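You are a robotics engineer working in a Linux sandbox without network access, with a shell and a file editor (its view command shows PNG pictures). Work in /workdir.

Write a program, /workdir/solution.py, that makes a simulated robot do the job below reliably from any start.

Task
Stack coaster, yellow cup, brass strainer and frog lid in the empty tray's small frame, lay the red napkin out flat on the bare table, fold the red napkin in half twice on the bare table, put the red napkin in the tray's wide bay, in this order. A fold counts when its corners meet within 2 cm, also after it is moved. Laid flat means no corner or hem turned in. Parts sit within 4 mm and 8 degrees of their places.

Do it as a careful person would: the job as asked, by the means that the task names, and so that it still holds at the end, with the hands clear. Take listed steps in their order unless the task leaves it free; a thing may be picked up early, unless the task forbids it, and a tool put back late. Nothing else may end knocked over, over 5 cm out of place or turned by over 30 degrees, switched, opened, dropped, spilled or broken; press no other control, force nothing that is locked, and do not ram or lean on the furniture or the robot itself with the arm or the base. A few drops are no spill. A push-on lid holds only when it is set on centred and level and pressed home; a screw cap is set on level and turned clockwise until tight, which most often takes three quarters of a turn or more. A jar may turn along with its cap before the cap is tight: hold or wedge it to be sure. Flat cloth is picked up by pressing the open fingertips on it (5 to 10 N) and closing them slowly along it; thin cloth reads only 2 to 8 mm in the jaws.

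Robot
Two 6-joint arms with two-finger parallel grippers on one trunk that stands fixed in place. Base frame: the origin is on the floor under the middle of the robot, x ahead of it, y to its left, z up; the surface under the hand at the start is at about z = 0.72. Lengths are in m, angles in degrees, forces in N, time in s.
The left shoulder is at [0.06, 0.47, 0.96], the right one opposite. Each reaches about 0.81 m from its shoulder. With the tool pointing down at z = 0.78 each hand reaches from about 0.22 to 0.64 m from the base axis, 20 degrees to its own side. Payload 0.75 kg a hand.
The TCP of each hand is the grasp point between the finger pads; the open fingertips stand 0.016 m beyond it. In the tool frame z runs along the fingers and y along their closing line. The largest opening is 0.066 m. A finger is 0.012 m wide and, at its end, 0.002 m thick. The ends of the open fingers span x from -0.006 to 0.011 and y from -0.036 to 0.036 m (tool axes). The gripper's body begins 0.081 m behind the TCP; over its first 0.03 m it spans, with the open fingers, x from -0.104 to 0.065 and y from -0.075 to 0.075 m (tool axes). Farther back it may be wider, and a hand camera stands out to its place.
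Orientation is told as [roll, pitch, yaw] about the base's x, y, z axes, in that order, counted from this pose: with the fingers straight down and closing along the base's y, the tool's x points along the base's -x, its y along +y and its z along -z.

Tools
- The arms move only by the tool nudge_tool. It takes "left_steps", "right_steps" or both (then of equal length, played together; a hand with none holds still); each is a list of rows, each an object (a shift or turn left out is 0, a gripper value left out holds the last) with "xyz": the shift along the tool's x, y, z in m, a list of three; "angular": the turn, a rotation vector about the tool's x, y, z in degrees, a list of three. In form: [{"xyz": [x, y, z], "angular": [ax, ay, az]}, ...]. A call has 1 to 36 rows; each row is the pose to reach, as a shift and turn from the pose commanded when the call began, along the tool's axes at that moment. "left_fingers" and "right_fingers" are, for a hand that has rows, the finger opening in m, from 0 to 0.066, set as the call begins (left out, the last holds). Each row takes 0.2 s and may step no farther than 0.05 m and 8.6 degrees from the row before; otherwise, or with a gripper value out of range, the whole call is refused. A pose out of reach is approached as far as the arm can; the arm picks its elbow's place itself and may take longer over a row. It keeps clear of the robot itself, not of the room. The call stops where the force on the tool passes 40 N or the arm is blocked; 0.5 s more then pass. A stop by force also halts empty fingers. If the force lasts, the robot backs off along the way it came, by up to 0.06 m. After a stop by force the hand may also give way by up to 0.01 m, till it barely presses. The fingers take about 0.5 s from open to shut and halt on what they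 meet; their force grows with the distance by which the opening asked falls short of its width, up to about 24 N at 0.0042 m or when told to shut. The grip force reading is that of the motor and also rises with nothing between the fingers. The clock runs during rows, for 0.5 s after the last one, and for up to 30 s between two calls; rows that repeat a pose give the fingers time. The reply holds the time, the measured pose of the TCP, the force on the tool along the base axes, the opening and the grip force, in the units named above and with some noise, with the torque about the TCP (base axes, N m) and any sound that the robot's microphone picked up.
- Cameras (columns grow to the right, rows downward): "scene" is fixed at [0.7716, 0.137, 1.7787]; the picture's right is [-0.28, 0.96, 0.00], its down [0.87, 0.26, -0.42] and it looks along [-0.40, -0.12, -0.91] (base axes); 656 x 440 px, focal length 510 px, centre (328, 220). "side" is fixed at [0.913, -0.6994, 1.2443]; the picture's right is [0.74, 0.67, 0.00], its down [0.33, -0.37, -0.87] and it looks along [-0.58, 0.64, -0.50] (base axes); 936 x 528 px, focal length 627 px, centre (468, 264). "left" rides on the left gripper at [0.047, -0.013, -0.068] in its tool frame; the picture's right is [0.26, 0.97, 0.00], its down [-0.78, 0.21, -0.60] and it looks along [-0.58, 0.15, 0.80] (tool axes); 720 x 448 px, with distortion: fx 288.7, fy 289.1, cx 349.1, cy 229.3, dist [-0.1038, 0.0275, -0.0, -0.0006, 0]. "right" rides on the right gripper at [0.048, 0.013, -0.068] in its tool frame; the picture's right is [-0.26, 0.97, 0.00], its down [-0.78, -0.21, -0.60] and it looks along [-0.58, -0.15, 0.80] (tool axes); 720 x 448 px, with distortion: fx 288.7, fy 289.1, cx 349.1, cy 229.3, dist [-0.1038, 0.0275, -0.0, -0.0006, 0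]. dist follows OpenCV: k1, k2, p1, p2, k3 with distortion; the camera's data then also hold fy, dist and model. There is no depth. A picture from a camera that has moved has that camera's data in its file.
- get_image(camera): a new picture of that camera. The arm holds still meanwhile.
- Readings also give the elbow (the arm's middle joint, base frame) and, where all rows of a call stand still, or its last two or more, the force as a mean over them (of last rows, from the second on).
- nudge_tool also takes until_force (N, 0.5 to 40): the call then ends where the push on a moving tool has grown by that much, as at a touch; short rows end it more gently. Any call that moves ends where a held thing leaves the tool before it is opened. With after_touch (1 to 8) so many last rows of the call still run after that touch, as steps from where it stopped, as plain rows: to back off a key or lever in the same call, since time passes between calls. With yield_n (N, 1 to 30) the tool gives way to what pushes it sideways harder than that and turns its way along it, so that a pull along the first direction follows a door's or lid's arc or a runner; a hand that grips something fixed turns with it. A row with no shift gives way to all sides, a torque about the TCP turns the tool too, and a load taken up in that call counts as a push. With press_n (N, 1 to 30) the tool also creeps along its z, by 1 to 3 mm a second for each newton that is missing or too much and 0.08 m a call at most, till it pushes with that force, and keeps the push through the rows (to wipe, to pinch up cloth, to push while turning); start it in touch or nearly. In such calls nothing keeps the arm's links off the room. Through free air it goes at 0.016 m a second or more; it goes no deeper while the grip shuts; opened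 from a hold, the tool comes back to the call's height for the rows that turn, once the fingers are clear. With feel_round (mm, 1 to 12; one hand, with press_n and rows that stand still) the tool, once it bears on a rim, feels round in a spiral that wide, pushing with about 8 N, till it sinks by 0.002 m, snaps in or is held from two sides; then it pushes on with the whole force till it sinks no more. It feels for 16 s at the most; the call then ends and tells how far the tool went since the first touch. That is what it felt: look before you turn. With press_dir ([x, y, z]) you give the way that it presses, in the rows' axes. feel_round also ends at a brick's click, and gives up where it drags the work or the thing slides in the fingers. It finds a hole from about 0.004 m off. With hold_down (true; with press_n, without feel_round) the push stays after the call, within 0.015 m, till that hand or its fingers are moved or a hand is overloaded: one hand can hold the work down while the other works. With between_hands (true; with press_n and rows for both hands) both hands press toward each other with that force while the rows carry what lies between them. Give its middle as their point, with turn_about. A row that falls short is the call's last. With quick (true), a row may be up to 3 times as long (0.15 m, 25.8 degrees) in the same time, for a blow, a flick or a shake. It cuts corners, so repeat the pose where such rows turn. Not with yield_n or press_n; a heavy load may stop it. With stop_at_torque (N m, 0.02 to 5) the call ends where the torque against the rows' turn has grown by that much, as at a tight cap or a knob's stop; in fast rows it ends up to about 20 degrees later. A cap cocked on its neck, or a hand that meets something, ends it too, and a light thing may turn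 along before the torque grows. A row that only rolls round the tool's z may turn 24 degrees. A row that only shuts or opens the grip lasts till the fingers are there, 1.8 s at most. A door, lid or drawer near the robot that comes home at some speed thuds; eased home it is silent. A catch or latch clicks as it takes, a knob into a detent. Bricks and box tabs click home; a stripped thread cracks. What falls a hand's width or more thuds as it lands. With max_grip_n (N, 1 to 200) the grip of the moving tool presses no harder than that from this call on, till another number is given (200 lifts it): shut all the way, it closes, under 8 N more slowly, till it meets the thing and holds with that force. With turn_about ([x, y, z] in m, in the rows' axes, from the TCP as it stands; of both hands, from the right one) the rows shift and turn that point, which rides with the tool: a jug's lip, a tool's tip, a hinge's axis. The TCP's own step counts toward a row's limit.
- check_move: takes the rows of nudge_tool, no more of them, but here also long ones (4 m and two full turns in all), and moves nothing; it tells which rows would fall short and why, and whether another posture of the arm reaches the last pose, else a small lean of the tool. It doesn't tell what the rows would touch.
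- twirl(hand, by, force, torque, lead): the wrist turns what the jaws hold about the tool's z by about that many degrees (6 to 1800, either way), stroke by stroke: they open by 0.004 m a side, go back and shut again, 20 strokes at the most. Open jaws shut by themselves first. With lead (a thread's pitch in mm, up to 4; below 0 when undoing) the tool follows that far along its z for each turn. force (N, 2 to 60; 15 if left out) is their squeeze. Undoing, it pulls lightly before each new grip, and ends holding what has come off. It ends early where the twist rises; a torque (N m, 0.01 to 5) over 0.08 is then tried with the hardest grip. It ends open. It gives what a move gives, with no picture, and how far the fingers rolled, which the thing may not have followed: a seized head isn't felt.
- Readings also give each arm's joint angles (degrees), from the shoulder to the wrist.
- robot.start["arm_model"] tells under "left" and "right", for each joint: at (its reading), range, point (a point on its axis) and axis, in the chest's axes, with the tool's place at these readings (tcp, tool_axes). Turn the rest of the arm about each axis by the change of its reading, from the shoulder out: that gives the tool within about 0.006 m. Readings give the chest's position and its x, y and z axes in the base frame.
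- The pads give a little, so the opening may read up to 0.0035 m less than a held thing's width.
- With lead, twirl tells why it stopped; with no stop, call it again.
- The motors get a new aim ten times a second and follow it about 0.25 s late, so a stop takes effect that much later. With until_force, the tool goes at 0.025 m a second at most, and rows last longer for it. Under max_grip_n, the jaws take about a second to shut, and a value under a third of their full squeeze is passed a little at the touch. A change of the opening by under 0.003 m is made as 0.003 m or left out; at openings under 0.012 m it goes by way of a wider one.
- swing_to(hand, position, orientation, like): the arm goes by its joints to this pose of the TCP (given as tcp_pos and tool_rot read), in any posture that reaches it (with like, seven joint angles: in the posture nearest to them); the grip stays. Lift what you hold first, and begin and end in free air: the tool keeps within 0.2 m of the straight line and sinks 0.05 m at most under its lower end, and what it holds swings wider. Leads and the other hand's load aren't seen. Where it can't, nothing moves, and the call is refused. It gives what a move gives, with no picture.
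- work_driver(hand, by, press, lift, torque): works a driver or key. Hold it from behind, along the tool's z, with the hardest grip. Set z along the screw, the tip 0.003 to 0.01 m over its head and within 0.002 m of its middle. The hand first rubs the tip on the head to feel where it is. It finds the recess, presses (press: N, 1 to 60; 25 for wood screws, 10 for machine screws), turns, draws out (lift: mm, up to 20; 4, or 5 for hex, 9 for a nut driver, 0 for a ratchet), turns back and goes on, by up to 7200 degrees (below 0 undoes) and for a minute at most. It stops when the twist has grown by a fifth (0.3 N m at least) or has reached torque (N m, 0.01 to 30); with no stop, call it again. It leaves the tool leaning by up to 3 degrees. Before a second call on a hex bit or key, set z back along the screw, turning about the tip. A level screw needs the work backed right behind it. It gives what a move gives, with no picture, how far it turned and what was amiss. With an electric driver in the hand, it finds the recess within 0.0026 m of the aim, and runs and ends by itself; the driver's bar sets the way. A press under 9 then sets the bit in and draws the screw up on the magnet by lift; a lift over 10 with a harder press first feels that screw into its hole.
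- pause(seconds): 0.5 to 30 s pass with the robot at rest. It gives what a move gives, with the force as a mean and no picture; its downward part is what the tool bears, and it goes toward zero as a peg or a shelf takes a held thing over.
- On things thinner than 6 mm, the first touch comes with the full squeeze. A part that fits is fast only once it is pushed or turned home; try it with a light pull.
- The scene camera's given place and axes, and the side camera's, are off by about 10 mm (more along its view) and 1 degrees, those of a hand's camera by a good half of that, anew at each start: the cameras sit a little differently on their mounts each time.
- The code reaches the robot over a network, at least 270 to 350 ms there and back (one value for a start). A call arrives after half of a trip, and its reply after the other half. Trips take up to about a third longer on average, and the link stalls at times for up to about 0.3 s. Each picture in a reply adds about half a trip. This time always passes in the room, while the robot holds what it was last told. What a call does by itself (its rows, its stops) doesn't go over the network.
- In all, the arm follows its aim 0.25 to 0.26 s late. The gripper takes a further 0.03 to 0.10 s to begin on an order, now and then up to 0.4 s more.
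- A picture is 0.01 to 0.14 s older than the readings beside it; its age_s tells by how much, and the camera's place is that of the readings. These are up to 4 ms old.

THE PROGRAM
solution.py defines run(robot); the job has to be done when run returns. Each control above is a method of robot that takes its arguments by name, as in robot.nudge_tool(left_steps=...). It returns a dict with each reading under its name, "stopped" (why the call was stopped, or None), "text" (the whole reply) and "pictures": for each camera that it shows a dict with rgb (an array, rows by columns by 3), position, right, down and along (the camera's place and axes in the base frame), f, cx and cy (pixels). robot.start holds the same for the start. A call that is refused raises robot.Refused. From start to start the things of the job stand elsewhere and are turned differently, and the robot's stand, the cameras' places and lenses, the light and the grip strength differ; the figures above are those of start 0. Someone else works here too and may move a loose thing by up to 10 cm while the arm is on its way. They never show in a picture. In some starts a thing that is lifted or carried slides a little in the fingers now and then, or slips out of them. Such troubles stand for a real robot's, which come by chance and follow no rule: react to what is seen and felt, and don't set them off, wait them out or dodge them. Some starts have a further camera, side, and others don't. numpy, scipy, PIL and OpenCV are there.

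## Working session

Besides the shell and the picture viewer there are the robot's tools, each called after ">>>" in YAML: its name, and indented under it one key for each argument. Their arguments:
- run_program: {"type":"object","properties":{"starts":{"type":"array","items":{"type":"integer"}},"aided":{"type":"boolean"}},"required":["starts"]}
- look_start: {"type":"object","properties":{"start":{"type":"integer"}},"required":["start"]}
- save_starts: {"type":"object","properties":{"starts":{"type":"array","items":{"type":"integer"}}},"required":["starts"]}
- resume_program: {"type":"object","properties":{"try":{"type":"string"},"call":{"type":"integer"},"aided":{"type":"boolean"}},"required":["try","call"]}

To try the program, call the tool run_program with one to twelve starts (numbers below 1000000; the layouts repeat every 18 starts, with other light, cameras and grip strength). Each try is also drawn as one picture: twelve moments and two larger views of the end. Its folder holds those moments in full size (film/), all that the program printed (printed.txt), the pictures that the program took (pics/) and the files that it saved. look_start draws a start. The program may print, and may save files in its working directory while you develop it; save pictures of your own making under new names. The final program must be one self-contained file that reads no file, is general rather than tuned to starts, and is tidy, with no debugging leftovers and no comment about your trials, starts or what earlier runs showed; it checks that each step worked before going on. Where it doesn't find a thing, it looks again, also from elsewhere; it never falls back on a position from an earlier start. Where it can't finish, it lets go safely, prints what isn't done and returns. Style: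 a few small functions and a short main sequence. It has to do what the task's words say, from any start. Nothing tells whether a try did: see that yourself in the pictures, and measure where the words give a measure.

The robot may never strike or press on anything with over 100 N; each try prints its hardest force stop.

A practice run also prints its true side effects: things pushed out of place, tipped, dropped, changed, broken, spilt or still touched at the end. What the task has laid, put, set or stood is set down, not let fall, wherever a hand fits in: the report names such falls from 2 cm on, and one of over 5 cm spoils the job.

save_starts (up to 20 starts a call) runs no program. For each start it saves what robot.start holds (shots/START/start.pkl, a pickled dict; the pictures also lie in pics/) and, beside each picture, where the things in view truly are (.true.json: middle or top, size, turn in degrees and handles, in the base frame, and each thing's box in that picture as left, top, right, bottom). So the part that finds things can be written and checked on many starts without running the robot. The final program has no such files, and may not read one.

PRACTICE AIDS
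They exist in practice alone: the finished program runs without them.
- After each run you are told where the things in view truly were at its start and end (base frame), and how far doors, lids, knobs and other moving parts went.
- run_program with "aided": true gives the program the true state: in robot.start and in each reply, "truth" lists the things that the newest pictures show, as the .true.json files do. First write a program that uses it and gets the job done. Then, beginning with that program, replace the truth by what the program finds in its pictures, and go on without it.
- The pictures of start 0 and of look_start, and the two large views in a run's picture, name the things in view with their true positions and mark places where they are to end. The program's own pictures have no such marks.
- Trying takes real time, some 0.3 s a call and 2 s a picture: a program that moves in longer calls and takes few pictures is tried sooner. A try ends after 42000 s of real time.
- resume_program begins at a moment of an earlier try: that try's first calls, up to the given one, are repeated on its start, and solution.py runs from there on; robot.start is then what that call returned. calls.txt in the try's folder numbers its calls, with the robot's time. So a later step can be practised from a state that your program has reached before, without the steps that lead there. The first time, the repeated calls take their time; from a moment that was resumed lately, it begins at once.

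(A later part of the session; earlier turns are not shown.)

```bash
cd /workdir && cat src/c_vision.py src/d_survey.py
```

```text
# ---------------------------------------------------------------- pictures

class Stand:
    """The scene camera's mount: its shift and turn from the given place."""

    SPREAD = np.array([.015] * 3 + [.025] * 3)
    side = "scene"

    def __init__(self):
        self.error, self.wood = np.zeros(6), None


class View:
    """One picture, and the way between its pixels and the base frame."""

    def __init__(self, picture, mount, others=()):
        self.rgb, self.mount = np.asarray(picture["rgb"]), mount
        axes = np.array([picture["right"], picture["down"], picture["along"]]).T
        self.given = frame(Rotation.from_matrix(axes).as_matrix(), picture["position"])
        self.lens = np.array([[picture["f"], 0, picture["cx"]],
                              [0, picture.get("fy", picture["f"]), picture["cy"]], [0, 0, 1.0]])
        self.warp = np.array(picture.get("dist", np.zeros(5)), float)
        self.clear = np.ones(self.rgb.shape[:2], np.float32)
        if isinstance(mount, Arm):
            self.joints, self.width = mount.joints, mount.width
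            self.given = np.linalg.inv(mount.read) @ self.given
        self.known = None
        self.mask_arms(others)
        soft = cv2.GaussianBlur(self.rgb.astype(np.float32), (0, 0), 0.7)
        logs = np.log(soft + 8)
        self.warmth = (soft[..., 0] - soft[..., 2]) / (soft.sum(2) + 10)
        self.tints = np.dstack([logs[..., 0] - logs[..., 1], logs[..., 1] - logs[..., 2], np.log(soft.mean(2) + 8)])
        if mount.wood is None:
            tints, seen = self.from_above(grid([.36, -.4], [.7, .3], .005), wood=0)
            bright = tints[seen][tints[seen][:, 2] > np.percentile(tints[seen][:, 2], 40)]
            mount.wood = np.median(bright, 0)

    def poses(self):
        """The poses of the hand, if any, and of the camera, with the mount's errors as now known."""
        error = self.mount.error
        if self.known is None or (self.known[0] != error).any():
            hand = self.mount.true_pose(self.joints, error) if isinstance(self.mount, Arm) else np.eye(4)
            self.known = error.copy(), hand, hand @ nudged(self.given, error[-6:])
        return self.known[1:]

    hand = property(lambda self: self.poses()[0])
    pose = property(lambda self: self.poses()[1])

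    def shows(self, point, within=9.0):
        """Whether a point falls on the picture; for a hand's camera, also whether it is this near."""
        near = norm(point - self.pose[:3, 3]) < within or isinstance(self.mount, Stand)
        return near and bool(np.all(np.abs(self.project(point) / self.clear.shape[::-1] - 0.5) < 0.55))

    def mask_arms(self, others):
        """Marks the pixels that the camera's own fingers or the other arms may cover."""
        eye = self.pose[:3, 3]
        if isinstance(self.mount, Arm):
            for side in (-1, 1):
                outline = [(x, side * (self.width / 2 + y), -back) for back, x0, x1, y1 in FINGER
                           for x in (x0, x1) for y in (-.002, y1)]
                pixels = self.project(apply(self.hand, outline)).astype(np.int32)
                cv2.fillConvexPoly(self.clear, cv2.convexHull(pixels), 0)
        for arm in others:
            for ball, radius in zip(*arm.outline()):
                if (ball - eye) @ self.pose[:3, 2] > 0.5 * norm(ball - eye):
                    size = self.lens[0, 0] * (radius + 0.003) / ((ball - eye) @ self.pose[:3, 2])
                    cv2.circle(self.clear, self.project(ball).astype(int).tolist(), int(size), 0, -1)

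    def without(self, *things):
        """The same picture with these things masked."""
        view = copy.copy(self)
        view.clear = self.clear.copy()
        for thing in things:
            pixels = self.project(apply(thing.pose, thing.hull * [1.1, 1.1, 1])).astype(np.int32)
            cv2.fillConvexPoly(view.clear, cv2.convexHull(pixels), 0)
        return view

    def project(self, points):
        """Pixels of points; those far outside the field of view stay far outside."""
        seen = (np.asarray(points) - self.pose[:3, 3]) @ self.pose[:3, :3]
        depth = np.maximum(seen[..., 2], 1e-3)
        x, y = seen[..., 0] / depth, seen[..., 1] / depth
        k1, k2, p1, p2, k3 = self.warp
        r = np.minimum(x * x + y * y, 4)
        gain = 1 + r * (k1 + r * (k2 + r * k3))
        u = x * gain + 2 * p1 * x * y + p2 * (r + 2 * x * x)
        v = y * gain + 2 * p2 * x * y + p1 * (r + 2 * y * y)
        return np.stack([u, v], -1) * self.lens[[0, 1], [0, 1]] + self.lens[:2, 2]

    def rays(self, pixels):
        pixels = np.asarray(pixels, float).reshape(-1, 1, 2)
        flat = cv2.undistortPointsIter(pixels, self.lens, self.warp, None, None, (3, 30, 1e-9))[:, 0]
        return unit(np.c_[flat, np.ones(len(flat))] @ self.pose[:3, :3].T)

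    def ground(self, pixels, height=0.0):
        """Where the pixels' rays meet a level plane this high over the table."""
        rays, eye = self.rays(pixels), self.pose[:3, 3]
        return eye + rays * ((TABLE + height - eye[2]) / np.minimum(rays[:, 2], -1e-3))[:, None]

    def from_above(self, points, wood=None):
        """The tints at a grid of points, less those of the table's wood, and which points are in sight.

        Tints are the logs of red over green, of green over blue and of the brightness.
        """
        pixels = self.project(points)
        return sample(self.tints, pixels) - (self.mount.wood if wood is None else wood), sample(self.clear, pixels) > .99


# A finger's outline: distance from its tip, extent along the tool's x, thickness.
FINGER = ((-.002, -.008, .008, .004), (.02, -.011, .013, .014), (.045, -.018, .018, .03), (.07, -.024, .021, .035))


def sample(image, pixels):
    pixels = np.clip(pixels, -9, 9999).astype(np.float32)
    return cv2.remap(image, pixels[..., 0], pixels[..., 1], cv2.INTER_LINEAR)


def grid(low, high, cell, height=0.0):
    x, y = np.meshgrid(np.arange(low[0], high[0], cell), np.arange(low[1], high[1], cell), indexing="ij")
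    return np.dstack([x, y, np.full(x.shape, TABLE + height)])


def adjust(terms, unknowns, scale, rounds=3):
    """Robust least squares on the errors of the unknowns. A term is a function and what it depends on."""
    slots = [(holder, k) for holder in unknowns for k in np.flatnonzero(holder.SPREAD)]
    spread = np.array([holder.SPREAD[k] for holder, k in slots])
    for _ in range(rounds):
        normal, slope = np.eye(len(slots)), np.array([holder.error[k] for holder, k in slots]) / spread
        for misses, *holders in terms:
            base, columns = misses(), []
            used = [i for i, (holder, _) in enumerate(slots) if holder in holders]
            for i in used:
                holder, k = slots[i]
                holder.error[k] += 1e-3 * spread[i]
                columns.append((misses() - base) / 1e-3)
                holder.error[k] -= 1e-3 * spread[i]
            weighted = np.reshape(columns, (len(used), len(base))) / (scale ** 2 + base ** 2) / 4
            normal[np.ix_(used, used)] += weighted @ np.reshape(columns, weighted.shape).T
            slope[used] += weighted @ base
        for (holder, k), step in zip(slots, np.linalg.solve(normal, slope) * spread):
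            holder.error[k] -= step


# ---------------------------------------------------------------- things of known shape

class Thing:
    """A thing of the job: its outline, its colour and where it is thought to be."""

    # How freely a fit may shift and turn it.
    LYING = np.array([.03, .03, 0, 0, 0, .2])
    LOOSE = np.array([.004, .004, .004, .06, .06, .03])

    def __init__(self, name, rings, colour, height, contrast=lambda warmth, *tints: warmth):
        """rings: half length, half width, corner radius and height of its sections, in mm.

        colour tells how like it the tints are at that height; contrast falls across its outline.
        """
        self.name, self.colour, self.height, self.contrast = name, colour, height, contrast
        self.half = np.max(rings, 0)[:2] / 1000
        self.corner = max(rings)[2] / 1000
        self.round = self.corner >= self.half.max()
        angles = np.radians(np.concatenate([np.linspace(0, 90, 9) + 90 * k for k in range(4)]))
        signs = np.repeat([[1, 1], [-1, 1], [-1, -1], [1, -1]], 9, 0)
        self.hull = np.vstack([np.c_[signs * [a - r, b - r] + r * np.c_[np.cos(angles), np.sin(angles)], [z] * 36]
                               for a, b, r, z in rings]) / 1000
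        self.put(np.eye(4))

    def put(self, pose, spread=LYING):
        self.seat, self.error = pose, np.zeros(6)
        self.SPREAD = spread * [1, 1, 1, 1, 1, not self.round]

    @property
    def pose(self):
        return nudged(self.seat, self.error)

    @property
    def place(self):
        return self.pose[:3, 3]

    @property
    def yaw(self):
        return heading(self.pose[:3, 0])

    def spot(self, view, low, high, cell=0.003, yaw=None):
        """The best match of its colour and outline in an area: the pose and a score up to 1."""
        rim = self.half.max() * 1.5
        points = grid(np.array(low[:2]) - rim, np.array(high[:2]) + rim, cell, self.height)
        tints, seen = view.from_above(points)
        likeness = np.clip(self.colour(*np.moveaxis(tints, -1, 0)), 0, 1).astype(np.float32) * seen
        reach = np.arange(-int(rim / cell), int(rim / cell) + 1) * cell
        offsets, edge = np.dstack(np.meshgrid(reach, reach, indexing="ij")), len(reach) // 2
        best = (None, -1)
        turns = np.arange(-45, 45 if self.half[0] == self.half[1] else 135, 6) if yaw is None else [yaw - 5, yaw, yaw + 5]
        for yaw in [0] if self.round else turns:
            beyond = np.abs(offsets @ level([0, 0, 0], yaw)[:2, :2]) - self.half + self.corner
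            out = norm(np.maximum(beyond, 0)) - self.corner
            inner, outer = (out <= 0).astype(np.float32), ((out > .004) & (out < .013)).astype(np.float32)
            inside, around, shown = (cv2.filter2D(image, -1, part / part.sum())[edge:-edge, edge:-edge] for image, part
                                     in ((likeness, inner), (likeness, outer), (seen.astype(np.float32), outer)))
            score = inside - around - (1 - shown) / 2
            at = np.unravel_index(score.argmax(), score.shape)
            if score[at] > best[1]:
                best = level(at_height(points[edge:, edge:][at], 0), yaw), score[at]
        return best

    def edges(self, view, reach):
        """A term that tells how far its outline lies from the edges seen within reach pixels, and their share."""
        away = apply(self.pose, self.hull) - view.pose[:3, 3]
        corners = self.hull[cv2.convexHull((away[:, :2] / -away[:, 2:] * 1000).astype(np.float32), returnPoints=False)[:, 0]]
        sides = np.roll(corners, -1, 0) - corners
        run = np.r_[0, np.cumsum(norm(sides))]
        marks = np.linspace(0, run[-1], 48 if self.half.max() < .05 else 120, endpoint=False)
        index = np.searchsorted(run, marks, "right") - 1
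        points = corners[index] + unit(sides[index]) * (marks - run[index])[:, None]
        pixels = view.project(apply(self.pose, points))
        outward = unit(view.project(apply(self.pose, points + unit(sides[index]) * 1e-4)) - pixels) @ [[0, 1], [-1, 0]]
        steps = np.arange(-reach, reach + 0.1, 0.5)
        lines = pixels[:, None] + outward[:, None] * steps[:, None]
        image = self.contrast(sample(view.warmth, lines), *np.moveaxis(sample(view.tints, lines) - view.mount.wood, -1, 0))
        fall = -ndimage.gaussian_filter1d(image, 2, order=1) * (sample(view.clear, lines) > .99)
        peak = np.argmax(fall * np.exp(-0.5 * (steps / reach) ** 2), 1).clip(1, len(steps) - 2)
        before, top, after = (fall[np.arange(len(peak)), peak + k] for k in (-1, 0, 1))
        offset = steps[peak] + 0.25 * np.clip((before - after) / np.minimum(before - 2 * top + after, -1e-9), -1, 1)
        shown = sample(view.clear, lines[:, ::max(1, len(steps) // 2)]).min(1) > .99
        good = shown & (top > 0.004)
        points, outward, found = points[good], outward[good], (pixels + outward * offset[:, None])[good]
        share = np.sum(good & (np.abs(offset) < 1.5)) / max(shown.sum(), 0.4 * len(good))
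        return (lambda: dot(view.project(apply(self.pose, points)) - found, outward), view.mount, self), share

    def fit(self, views, reaches=(16, 10, 6, 4, 3)):
        """Moves it onto its edges in the pictures. Tells the share of its visible outline that matches."""
        for reach in reaches:
            adjust([self.edges(view, reach)[0] for view in views], [self], max(reach / 5, 0.6), rounds=2)
        return np.mean([self.edges(view, 4)[1] for view in views])


def turned(*profile):
    """The sections of a round thing from its radii and heights."""
    return [(radius, radius, radius, height) for radius, height in profile]


def band(value, low, high, soft):
    return np.minimum(value - low, high - value) / soft + 0.5


def near_frog(red, yellow):
    return ndimage.maximum_filter(ndimage.uniform_filter(1.0 * ((red < -.17) & (yellow > .3)), 3), 13)


TRAY = Thing("tray", [(95, 140, 8.5, 5), (95, 140, 8.5, 14), (92.6, 137.6, 8.5, 0)],
             lambda red, yellow, light: np.minimum(band(red, .09, .45, .08), band(yellow, .08, .6, .08)), .012)
DISH = Thing("dish", [(86, 86, 21, 19), (75, 75, 21, 0)],
             lambda red, yellow, light: np.maximum(red / .5, band(yellow, .12, .6, .1)), .02)
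COASTER = Thing("coaster", [(40 - inset, 27 - inset, 2.6 - inset, z) for inset, z in
                            ((2.5, 0), (.7, .7), (0, 2.5), (0, 11.5), (.7, 13.3), (2.5, 14))] + turned((24, 17)),
                lambda red, yellow, light: np.minimum(-light / .5, band(red - yellow, .06, .35, .08)), .01,
                lambda warmth, red, yellow, light: (red - yellow) / 2 - light / 40)
CUP = Thing("cup", turned((26.2, 50), (27.6, 48), (27.3, 20), (25.5, 14), (20, 4)),
            lambda red, yellow, light: np.minimum((yellow - .4) / .3, 1 - near_frog(red, yellow)), .035)
STRAINER = Thing("strainer", turned((26.2, 31.5), (26.2, 24), (19, 0)),
                 lambda red, yellow, light: np.min([(yellow + light.clip(0)) / .25, (.75 - yellow) / .15,
                                                    1 - near_frog(red, yellow)], 0), .025,
                 lambda warmth, red, yellow, light: warmth + .3 * light.clip(0))
LID = Thing("lid", turned((26.4, 9.6), (26.4, 6)),
            lambda red, yellow, light: np.minimum(yellow / .4, near_frog(red, yellow)), .01)
PARTS = (COASTER, CUP, STRAINER, LID)
THINGS = (TRAY, DISH, *PARTS)


# ---------------------------------------------------------------- the survey

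def park(rig, arms=None):
    """Takes the hands up and out of the scene camera's way."""
    goals = {arm: hand_pose([.16, .22 * side, .97], -70 * side) for arm, side in zip(rig.arms, (1, -1))
             if arm in (arms or rig.arms) and norm(arm.tip - [.16, .22 * side, .97]) > 0.03}
    if goals:
        rig.travel(goals, grip=OPEN)


def find_crate(view):
    """The corner of the tall yellow crate that is nearest to the work, or None."""
    red, yellow, light = np.moveaxis(view.tints - view.mount.wood, -1, 0)
    labels, _ = ndimage.label(ndimage.binary_opening((yellow - 1.5 * red + light.clip(0) / 2 > .4) & (view.clear > 0)))
    sizes = np.bincount(labels[labels > 0], minlength=1)
    if sizes.max() < 1200:
        return None
    pixels = np.argwhere(labels == sizes.argmax())[:, ::-1]
    rim, foot = (np.percentile(view.ground(pixels, height), 0.2, axis=0) for height in (0.31, 0))
    return np.maximum(rim, foot - 0.012)


def find_edge(view):
    """How far ahead the table begins."""
    points = grid([TRAY.place[0] - .17, DISH.place[1] + .13], TRAY.place - [.085, .15, 0], .003)
    tints = np.median(view.from_above(points)[0], 1) * [3, 3, 1]
    return points[1 + norm(tints[2:] - tints[:-2]).argmax(), 0, 0] + .005


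def furnish(room, view, margin):
    """Tells the room where the table's edge, the tray, the dish and the crate are."""
    room.edge = find_edge(view)
    room.put("tray", TRAY.place + UP * .008, [*TRAY.half, .008], TRAY.yaw)
    room.put("dish", DISH.place + UP * .011, [*DISH.half, .011], DISH.yaw)
    corner = find_crate(view)
    if corner is not None:
        room.put("crate", at_height(corner + 0.2, 0.155), np.array([.2, .2, .155]) + margin)


def find_parts(view, parts, low, high):
    """Puts each part where it matches best and no other has been found. Returns those found."""
    view, found = copy.copy(view), []
    view.clear = view.clear.copy()
    for part in parts:
        pose, score = part.spot(view, low, high)
        if score > 0.55:
            part.put(pose)
            found.append(part)
            cv2.fillConvexPoly(view.clear, cv2.convexHull(view.project(apply(pose, part.hull)).astype(np.int32)), 0)
    return found


def first_look(rig):
    """Finds all things roughly in the scene picture."""
    for attempt in range(3):
        view = rig.look()
        missing = []
        for thing, low, high in ((TRAY, [.2, 0], [.65, .6]), (DISH, [.2, -.6], [.75, 0])):
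            pose, score = thing.spot(view, low, high, cell=0.004)
            thing.put(pose)
            missing += [thing] * bool(score < 0.45)
        found = find_parts(view, PARTS, [TRAY.place[0] - .14, DISH.place[1] + .13], TRAY.place + [.35, .02, 0])
        missing += [part for part in PARTS if part not in found]
        if not missing:
            return view
    raise Trouble("cannot find the " + ", ".join(thing.name for thing in missing))


def tour(rig):
    """Pictures of the things from both hands, in many postures."""
    near = sorted((part.place for part in PARTS), key=lambda place: norm(place - rig.right.shoulder))
    tray, dish, middle = TRAY.place, DISH.place, (near[0] + near[1]) / 2
    stops = [((tray, 0, 0, .24), (near[0], 30, 35, .2)),
             ((tray, 35, 0, .15), (middle, 70, 40, .14)),
             ((tray - [0, .06, 0], -20, 15, .1), (near[0], 120, 20, .12)),
             ((tray, -70, -10, .17), (dish, 90, 15, .15)),
             ((near[2], -30, 35, .16), (dish, 0, 0, .2)),
             ((middle, -100, 30, .13), (dish, -45, 15, .11)),
             ((near[0], -30, 15, .11), (dish, 20, -20, .13))]
    views = []
    for stop in stops:
        rig.travel({arm: aimed(*aim) for arm, aim in zip(rig.arms, stop)}, over=0.09)
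        views += [rig.look(arm) for arm in rig.arms]
    return views


def fingertips(arm, views):
    """A term that ties a hand's camera to its open fingertips, which are dark in all its pictures."""
    view = views[0]
    light = np.sort([view.rgb.max(2) for view in views], 0)[-2]
    dark = np.argwhere(ndimage.binary_opening(light < 0.6 * np.exp(arm.wood[2]), np.ones((2, 2))))[:, ::-1]
    tips = np.array([[.006, side * (view.width / 2 + .0005), 0] for side in (-1, 1)])

    def pixels(points):
        return view.project(apply(view.hand, points))

    near = [dark[norm(dark - pixel) < 60] for pixel in pixels(tips)]
    if not all(map(len, near)):
        raise Trouble(f"cannot see the {arm.side} fingertips")
    found = [part[np.argmax(part @ way)] for part, way in zip(near, pixels(tips * [1, .97, 1] + UP * .002) - pixels(tips))]
    return lambda: np.repeat(pixels(tips) - found, 25), arm


def sighting(thing, view):
    """A term that ties a thing to where its colour shows in a picture, or None."""
    if not view.shows(thing.place, 0.55):
        return None
    pose, score = thing.spot(view, thing.place - .06, thing.place + .06, cell=0.004, yaw=thing.yaw)
    pixel = view.project(pose[:3, 3] + UP * thing.height)
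    return (lambda: view.project(thing.place + UP * thing.height) - pixel, view.mount, thing) if score > 0.6 else None


def calibrate(rig, views):
    """Finds the errors of the arms and the cameras, together with the places of the things."""
    unknowns = [*rig.arms, rig.stand, *THINGS]
    tips = [fingertips(arm, [view for view in views if view.mount is arm]) for arm in rig.arms]
    adjust(tips, unknowns, 5)
    sightings = [term for view in views for thing in THINGS if (term := sighting(thing, view))]
    for scale in (12, 5, 2, 2):
        adjust(tips + sightings, unknowns, scale)
    for reach in (16, 16, 12, 12, 10, 8, 8, 6, 6, 5, 4, 4, 3, 3):
        edges = [thing.edges(view, reach) for view in views for thing in THINGS if view.shows(thing.place, 0.55)]
        adjust(tips + [term for term, _ in edges], unknowns, max(reach / 4, 0.6), rounds=2)
    return np.mean([share for _, share in edges])


def survey(rig):
    """Finds all things and calibrates the arms and the cameras on them."""
    for attempt in range(2):
        park(rig)
        scene = first_look(rig)
        furnish(rig.room, scene, 0.035)
        if calibrate(rig, [scene, *tour(rig)]) > 0.45:
            return furnish(rig.room, scene, 0.003)
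    raise Trouble("the cameras do not agree on where the things are")
```

```bash
cd /workdir && cat src/f_cloth.py src/g_lay.py src/h_fold.py
```

```text
# ---------------------------------------------------------------- seeing and gripping the napkin

SIDE = 0.268                 # length of a hem as it lies
HOLD = 0.121                 # half the distance between two hands that hold a hem by its corners


class Outline:
    """The napkin's outline in a square area of a picture, taken to lie at a height over the table."""

    def __init__(self, view, middle, half, height=0.003):
        cell = max(0.0007, half / 280)
        points = grid(middle[:2] - half, middle[:2] + half, cell, height)
        tints, seen = view.from_above(points)
        red = ndimage.binary_opening(seen & (tints[..., 0] - tints[..., 1] > .4))
        rims = cv2.findContours(red.astype(np.uint8), cv2.RETR_EXTERNAL, cv2.CHAIN_APPROX_NONE)[0]
        rim = max(rims, key=cv2.contourArea, default=np.zeros((1, 1, 2), np.int32))
        column, row = rim[:, 0].T
        run = np.r_[0, np.cumsum(norm(np.diff(points[row, column], axis=0)))]
        even = np.searchsorted(run, np.arange(0, run[-1] + 1e-6, 0.001)).clip(0, len(run) - 1)
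        self.rim = points[row, column][even]
        self.real = ndimage.binary_erosion(seen, iterations=4)[row, column][even]
        self.area = cv2.contourArea(rim) * cell ** 2

    def tips(self, span=22, widest=125):
        """Its corners, each a point and the heading into the cloth, as judged over span mm of rim."""
        back, ahead = (unit(np.roll(self.rim, step, 0) - self.rim) for step in (span, -span))
        sharp = np.where(np.cross(ahead, back)[:, 2] > 0, dot(back, ahead), -1)
        peaks = (sharp == ndimage.maximum_filter1d(sharp, 2 * span, mode="wrap")) & (sharp > np.cos(np.radians(widest)))
        found = []
        for index in np.flatnonzero(peaks & ndimage.minimum_filter1d(self.real, span, mode="wrap")):
            near, inward = np.take(self.rim, index + np.arange(-6, 7), 0, mode="wrap"), back[index] + ahead[index]
            found.append((near[np.argmin(near @ inward)], heading(inward)))
        return found

    def tip_near(self, point, within, **options):
        """The corner that is nearest to a point, or None."""
        near = [tip for tip in self.tips(**options) if norm((tip[0] - point)[:2]) < within]
        return min(near, key=lambda tip: norm((tip[0] - point)[:2]), default=None)

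    def corners(self, yaw):
        """Its outermost points near left, near right, far right and far left, as seen along a heading."""
        return np.array([self.rim[np.argmax(self.rim @ toward(yaw + 135 + 90 * k))] for k in range(4)])


def overview(rig, arms=None):
    """The napkin's outline in the scene picture, with these hands (or both) out of the way."""
    park(rig, arms)
    return Outline(rig.look(), np.array([rig.room.edge + .2, TRAY.place[1] - .3]), 0.5)


def pinch_pose(tip, inward, bite, yaw, lean):
    """The fingertips on the table either side of a corner, reaching in from its tip as far as the bite."""
    pose = hand_pose([0, 0, 0], yaw, lean)
    end = apply(pose, np.outer(np.linspace(-.006, .011, 18), [1, 0, 0]))
    low = end[:, 2].min()
    return shifted(pose, at_height(tip + toward(inward) * (bite - max(end[end[:, 2] < low + .003] @ toward(inward))), -low))


def stance(rig, arm, tip, inward, width=0.05, bite=0.023, lean=10, outward=False):
    """What the easiest pinch of a corner costs, and its pose as a function of the corner's place."""
    options = [(2 * abs(turn_) + abs(tilt - lean), inward + 180 * outward + turn_, tilt)
               for turn_ in range(-30, 31, 5) for tilt in range(-20, 51, 5)]
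    poses = np.array([pinch_pose(tip, inward, bite, yaw, tilt) for _, yaw, tilt in options])
    over = rig.room.arm_strain(arm, poses, width)[1].max(1)
    brink = poses[:, 0, 3] - np.abs(poses[:, 0, 1]) * width / 2 < rig.room.edge
    costs = np.array([cost for cost, *_ in options]) + 3000 * np.maximum(over + .003, 0) + NO_WAY * (brink | (over > .005))
    return costs.min(), lambda place: pinch_pose(place, inward, bite, *options[costs.argmin()][1:])


def has_cloth(*arms):
    return all(.0006 < arm.width < .012 for arm in arms)


def close_ups(rig, corners, width):
    """Looks at a corner with each hand, and returns where they truly are; None if one is not there."""
    rig.travel({arm: aimed(at_height(tip, 0), yaw, -5, .08) for arm, (tip, yaw) in corners.items()}, over=.1, grip=width)
    found = {arm: Outline(rig.look(arm), tip, .07).tip_near(tip, .03) for arm, (tip, _) in corners.items()}
    return found if all(found.values()) else None


def sweep(rig, goals, width):
    """Sets the open fingertips on the table and shuts them on the cloth between them."""
    rig.steer(lifted(goals, .03), give=(0.003, 10, 10, 5), grip=width, max_grip_n=200)
    rig.lower(goals, hover=.014, within=.002)
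    for arm in goals:
        rig.press(arm, 6, 3)
        arm.floor = np.clip(arm.tip[2] - goals[arm][2, 3] + .001, -.005, .002)
        rig.press(arm, 6, 2, grip=0)
    return has_cloth(*goals)


def pinch_corners(rig, corners):
    """Takes a corner of a single layer in each hand."""
    found = close_ups(rig, {arm: (tip, heading(stance(rig, arm, tip, inward)[1](tip)[:3, 1]) - 90)
                            for arm, (tip, inward) in corners.items()}, 0.05)
    if found is None:
        return False
    plans = {arm: stance(rig, arm, found[arm][0], corners[arm][1]) for arm in found}
    return all(cost < NO_WAY for cost, _ in plans.values()) and sweep(
        rig, {arm: pose(found[arm][0]) for arm, (_, pose) in plans.items()}, 0.05)


def let_go(rig, arms, width=0.045):
    rig.stay(arms, grip=width)
    rig.steer(lifted(now(arms), .05), give=FREE, speed=0.08)


def hem(rig, middle, yaw, ahead, height, lean=10, half=HOLD):
    """Both hands holding a hem across a heading, ahead of a point and at a height."""
    return {arm: hand_pose(at_height(middle + toward(yaw) * ahead + toward(yaw + 90) * half * sign, height + arm.floor),
                           yaw - 45 * sign, lean) for arm, sign in zip(rig.arms, (1, -1))}


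# ---------------------------------------------------------------- laying the napkin out

def lay_site(room):
    """Where the middle of the flat napkin's near hem is to lie."""
    x = max(room.edge + .03, .29)
    free = [y for y in np.arange(DISH.place[1], TRAY.place[1], .005)
            if room.bare([at_height([x + ahead, y], 0) for ahead in np.arange(0, SIDE, .02)], 0.005)]
    margin = min(SIDE / 2 + .05, (free[-1] - free[0]) / 2)
    return at_height([x, np.clip(0, free[0] + margin, free[-1] - margin)], 0)


def draw_out(rig):
    """Pinches the napkin in the dish near a corner, and draws it out over the table."""
    arm, outward = rig.right, DISH.yaw + 135
    rig.travel({arm: aimed(DISH.place + toward(outward) * .06, outward, 0, .12)}, grip=.04, max_grip_n=200)
    rim = Outline(rig.look(arm), DISH.place + toward(outward) * .07, .07, .027).rim
    tip = rim[np.argmax(rim @ toward(outward))]
    goal = rig.ease([{arm: hand_pose(at_height(tip - toward(outward) * .04, .008), outward)}], LEVEL, .04)[0][0]
    rig.move(lifted(goal, .05))
    rig.lower(goal, hover=.035, within=.002)
    rig.press(arm, 7, 4)
    rig.press(arm, 7, 2, grip=0)
    if not has_cloth(arm):
        return let_go(rig, [arm])
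    x = max(rig.room.edge + .19, DISH.place[0] - .05)
    end = at_height([x, min(TRAY.place[1] - .25, arm.shoulder[1] + np.sqrt(.68 ** 2 - (x - arm.shoulder[0]) ** 2))], .01)
    start = arm.tip
    rig.steer(lifted(now([arm]), .05), {arm: hand_pose(at_height(.7 * start + .3 * end, .055), 115, 10)},
              {arm: hand_pose(end + [0, -.03, .03], 95, 32)}, {arm: hand_pose(end, 95, 35)}, speed=0.1, free=False)
    rig.press(arm, 5, 3)
    rig.press(arm, 5, 1, grip=.05)
    rig.steer(lifted(now([arm]), .08), give=FREE)


def flat_corners(outline):
    """The napkin's corners if it lies flat, else None."""
    corners = outline.corners(wrap(cv2.minAreaRect(outline.rim[:, :2].astype(np.float32))[2], 90))
    sides, diagonals = (norm(corners - np.roll(corners, step, 0)) for step in (1, 2))
    return corners if sides.min() > .25 and diagonals.min() > .36 and outline.area > .066 else None


def take_near_corner(rig, arm, tips, slant):
    """Pinches the corner that lies nearest to the robot, favouring one side by slant."""
    tips = [tip for tip in tips if rig.room.top_near(tip[0], .02) == TABLE and stance(rig, arm, *tip)[0] < NO_WAY]
    return bool(tips) and pinch_corners(rig, {arm: min(tips, key=lambda tip: tip[0] @ [1, -slant, 0])})


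def spread(rig, site):
    """Lifts the napkin by the two held corners and lays it down from its far hem to the site."""
    rig.steer(hem(rig, site, 0, .08, .15), hem(rig, site, 0, .2, .31, 35), hem(rig, site, 0, .295, .30, 45),
              give=(0.003, 15, 20, 15), free=False)
    rig.steer(*[hem(rig, site, 0, *station) for station in ((.29, .245, 45), (.205, .215, 35), (.125, .16, 20),
                                                            (.055, .08), (.012, .025))],
              give=(0.002, 15, 20, 15), speed=0.1, free=False)
    rig.steer(hem(rig, site, 0, .002, .006), speed=0.06, free=False)


def lay_out(rig):
    """Lays the napkin out flat and returns its corners."""
    left, right = rig.arms
    site = lay_site(rig.room)
    for attempt in range(6):
        outline = overview(rig)
        if flat_corners(outline) is not None:
            return flat_corners(outline)
        if outline.area < .035:
            draw_out(rig)
            continue
        if take_near_corner(rig, left, outline.tips(), .5):
            rig.steer(lifted(now([left]), .035), {left: hem(rig, site - [0, .045, 0], 0, .025, .035)[left]}, speed=0.1)
            tips = [tip for tip in overview(rig, [right]).tips() if .17 < norm(tip[0] - left.tip) < .3]
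            if take_near_corner(rig, right, tips, -.5) and has_cloth(left):
                rig.steer(lifted(now([right]), .04), speed=0.08)
                spread(rig, site)
        let_go(rig, rig.arms)
    raise Trouble("the napkin does not lie flat")


# ---------------------------------------------------------------- folding the napkin
P = {}


class Strip:
    """A frame along the open edge of the once folded napkin, from near to far; mirrored if side is -1."""

    def __init__(self, origin, yaw, side):
        self.origin, self.yaw, self.side = at_height(origin, 0), yaw, side
        self.along, self.across = toward(yaw), toward(self.heading(90))

    def heading(self, yaw):
        return self.yaw + self.side * yaw

    def at(self, along, across, height=0.0):
        return self.origin + self.along * along + self.across * across + UP * height

    def arms(self, rig):
        """The arm on the open side and the arm on the crease's side."""
        return rig.arms[::self.side]

    def slanted(self, tip, yaw, tilt):
        """A hand at a heading in this frame, with its fingers tilted toward the open edge."""
        return frame(turn(np.cross(self.across, UP) * np.radians(tilt)) @ hand_pose(tip, self.heading(yaw))[:3, :3], tip)


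DRAWN = 0.095                # how far the strip slides back as its near end is lifted


def crease_pose(strip, place, twist):
    """A tilted hand, 30 mm open, whose lower fingertip stands at a place beside the crease."""
    return level(place, -twist * strip.side) @ strip.slanted(strip.across * .0139 + UP * .0098, 0, 35)


def crease_twist(rig, strip):
    """The least turn from square at which the hand fits to the crease's near end, or None."""
    twists = (0, 8, -8, 16, 24)
    poses = [crease_pose(strip, strip.at(.02, -SIDE / 2 + inside), twist) for twist in twists for inside in (-.02, .015)]
    over = rig.room.arm_strain(strip.arms(rig)[1], np.array(poses), .03)[1].reshape(len(twists), -1).max(1)
    return next((twist for twist, strain in zip(twists, over) if strain < -.002), None)


def plan_strip(rig):
    """The place for the first fold from which the hands reach all further steps most easily."""
    def cost(strip):
        opener, creaser = strip.arms(rig)
        reaches = [(opener, .255, -.15, .66, .76), (opener, .255, -.014, .58, .69), (opener, .017, -.017, .55, .68),
                   (creaser, .014, .06, .62, .76), (creaser, .014, -.014, .58, .69),
                   (creaser, SIDE - DRAWN - .046, -.118, .6, .74),
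                   (rig.left, SIDE - DRAWN - .016, -.016, *((.55, .6) if strip.side > 0 else (.58, .7)))]
        return sum((max(0, norm((strip.at(along, across) - arm.shoulder)[:2]) - easy) / (hard - easy)) ** 2
                   for arm, along, across, easy, hard in reaches) + (strip.yaw / 60) ** 2

    def fits(strip):
        edges = [[strip.at(along, across) for along in np.linspace(0, SIDE, 9)] for across in (0, -SIDE / 2, .055)]
        return (min(strip.at(-.055, across)[0] for across in (0, -.12)) > .235 and rig.room.bare(edges[0] + edges[1], .03)
                and max(rig.room.top_near(point, .005) for point in edges[2]) == TABLE and crease_twist(rig, strip) is not None)

    strips = [Strip([x, y], yaw, side) for x in rig.room.edge + np.arange(.032, .14, .012) for yaw in range(-35, 36, 5)
              for y in np.arange(DISH.place[1] + .1, TRAY.place[1] - .16, .012) for side in (1, -1)]
    strip = next(filter(fits, sorted(strips, key=cost)), None)
    if strip is None:
        raise Trouble("no room on the table to fold the napkin")
    return strip


def hang_and_land(rig, start, strip):
    """Lifts the held hem, turns it to the strip and draws the napkin's lower half onto the table there."""
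    middle, yaw = strip.at(SIDE / 2, 0), strip.heading(-90)
    first, last = start + [.05, 0, 0], middle - toward(yaw) * .06
    turning = [hem(rig, first + (last - first) * [share, share ** 2, 0], yaw * share, 0, .29)
               for share in np.linspace(1 / 6, 1, 6)]
    rig.steer(lifted(now(rig.arms), .04), hem(rig, start, 0, .03, .18), *turning, give=(0.002, 15, 20, 15), free=False)
    rig.steer(hem(rig, middle, yaw, -.055, .27, half=HOLD + P.get('pull', .007)), give=(0.001, 15, 20, 15), speed=0.05, free=False)
    half = norm(rig.left.tip - rig.right.tip) / 2 - P.get('slack', 0)
    rig.steer(*[hem(rig, middle, yaw, *station, half) for station in ((-.05, .245, 10), (0, .22, 10), (.07, .195, -20))],
              give=(0.001, 15, 20, 15), speed=0.1)
    return half


def lower_hem(rig, middle, yaw):
    """The middle of the hem that lies on the table under the hands, the heading across it and its corners."""
    guesses = [middle + toward(yaw + 90) * SIDE / 2 * sign for sign in (1, -1)]
    found = [Outline(rig.look(arm), guess, .08).tip_near(guess, .06, span=16) for arm, guess in zip(rig.arms, guesses)]
    left, right = (guess if tip is None else tip[0] for tip, guess in zip(found, guesses))
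    return (left + right) / 2, heading(left - right) - 90, (right, left)


def fold_once(rig, corners):
    """Folds the flat napkin in half and returns the strip's frame."""
    strip, yaw = plan_strip(rig), heading(corners[0] - corners[1]) - 90
    if not pinch_corners(rig, {rig.left: (corners[0], yaw - 45), rig.right: (corners[1], yaw + 45)}):
        return None
    half = hang_and_land(rig, corners[:2].mean(0), strip)
    middle, yaw = strip.at(SIDE / 2, 0), strip.heading(-90)
    for way in (((.09, .18, 0), (.16, .09, 10), (.133, .105, 10), (.093, .095, 0), (.05, .068, -15)), ((.031, .043, 0),)):
        middle, yaw, ends = lower_hem(rig, middle, yaw)
        rig.steer(*[hem(rig, middle, yaw, *station, half) for station in way], speed=0.07)
    rig.steer(hem(rig, middle, yaw, P.get('s1', .012), P.get('z1', .014), 10, half), speed=0.04)
    let_go(rig, rig.arms)
    near, far = ends[::strip.side]
    return Strip(near, heading(far - near), strip.side)


def pinch_crease(rig, strip):
    """Slips a fingertip under the near end of the crease, and shuts the other on it."""
    arm, twist = strip.arms(rig)[1], crease_twist(rig, strip) or 0

    def pose(inside, height):
        return {arm: crease_pose(strip, strip.at(end + .02, edge + inside, height), twist)}

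    end, edge = 0, -SIDE / 2
    rig.travel(pose(-.02, .06), grip=.03)
    rim = Outline(rig.look(arm), strip.at(.02, edge), .07, .004)
    along, across = ((rim.rim[rim.real] - strip.origin) @ np.c_[strip.along, strip.across]).T
    crease = across[(along > .015) & (along < .04) & (across < -.1)]
    if len(crease) < 5:
        return False
    edge = np.median(crease)
    hems = along[(across > edge + .008) & (across < edge + .03) & (along < .03)]
    end = np.median(hems) if len(hems) else 0
    rig.move(pose(-.036, .025), pose(-.036, arm.floor + .002), speed=0.06)
    rig.press(arm, 5, 4)
    floor = arm.tip[2] - pose(0, 0)[arm][2, 3]
    for inside, hover in ((-.027, .003), (-.016, .001), (-.005, .0005), (.009, .0005)):
        rig.move(pose(inside, floor + hover), speed=0.04)
    rig.stay([arm], grip=0)
    return has_cloth(arm)


def fold_again(rig, strip):
    """Folds the strip's near half onto its far half and returns the open corner."""
    opener, creaser = strip.arms(rig)
    found = pinch_crease(rig, strip) and close_ups(rig, {opener: (strip.origin, strip.heading(-45))}, .064)
    if not found:
        return None
    tip = found[opener][0]
    if not sweep(rig, {opener: stance(rig, opener, tip, strip.heading(-45), .064, .024, 30)[1](tip)}, .064):
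        return None
    held = now(rig.arms)
    rig.steer(lifted(held, .025), {arm: shifted(pose, UP * .09 - strip.along * .055) for arm, pose in held.items()},
              speed=0.08, free=False)

    def hands(back, height, share):
        return {opener: hand_pose(far + UP * height - strip.along * back - strip.across * .018,
                                  strip.heading(90 * share - 45), 30 - 60 * share),
                creaser: strip.slanted(far + UP * height - strip.along * (back + .006) - strip.across * .118,
                                       -160 * share, 35 + 15 * np.sin(np.pi * share))}

    far = far_corner(rig, None, strip.at(SIDE - DRAWN, 0))
    rig.steer(hands(.19, .105, .2), hands(.135, .108, .5), hands(.095, .098, .7), speed=0.08, free=False)
    far = far_corner(rig, opener, far)
    rig.steer(hands(.066, .076, .87), hands(.05, .048, 1), speed=0.08, free=False)
    rig.steer(hands(.04, .022, 1), speed=0.04, free=False)
    rig.stay([creaser], grip=.03)
    rig.steer({creaser: shifted(creaser.pose, (UP - strip.across) * .025)},
              {creaser: hand_pose(far + UP * .14 - strip.across * .25 - strip.along * .1, strip.yaw)}, give=FREE, speed=0.1)
    rig.stay([opener], grip=.03)
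    rig.steer({opener: shifted(opener.pose, toward(strip.heading(45)) * .025 + UP * .01)}, speed=0.06)
    rig.steer(lifted(now([opener]), .06), speed=0.08)
    return far


def far_corner(rig, arm, guess):
    tip = Outline(rig.look(arm), guess, .08, .004).tip_near(guess, .05)
    return at_height(guess if tip is None else tip[0], 0)


def pat(rig, arm, tip, outward, floor=0.0):
    """Presses the tips at an open corner down."""
    goal = rig.ease([{arm: hand_pose(at_height(tip - toward(outward) * .012, floor + .012), outward)}], HELD, 0)[0][0]
    rig.steer(lifted(goal, .04), grip=.012)
    rig.move(goal, speed=0.05, free=False)
    rig.press(arm, 4, 4)
    rig.steer(lifted(goal, .05))


def stow(rig, tip, outward):
    """Takes the folded napkin by its open corner and lays it in the tray's wide bay."""
    arm = rig.left
    park(rig, [rig.right])
    found = close_ups(rig, {arm: (tip, outward)}, .064)
    if not found:
        return False
    tip = found[arm][0]
    if not sweep(rig, {arm: stance(rig, arm, tip, outward + 180, .064, .033, 0, True)[1](tip)}, .064):
        return False
    grip, inward = arm.pose, -toward(outward)
    rig.steer(*[{arm: shifted(grip, UP * rise + inward * back)} for rise, back in ((.04, 0), (.13, .03), (.22, .07))],
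              free=False)
    bay, yaw = apply(TRAY.pose, [0, .044, 0]), TRAY.yaw - 45

    def hand(ahead, height, lean=15):
        return {arm: hand_pose(at_height(bay + toward(yaw) * ahead, height), yaw, lean)}

    rig.steer(lifted(now([arm]), .09), hand(-.035, .316), hand(-.125, .226, 0), free=False)
    rig.steer(hand(-.115, .176, 0), hand(-.075, .151), hand(-.015, .121), hand(.04, .061, 25), speed=0.1, free=False)
    rig.steer(hand(.07, .021, 25), speed=0.05, free=False)
    held = has_cloth(arm)
    let_go(rig, [arm], .04)
    return held
```

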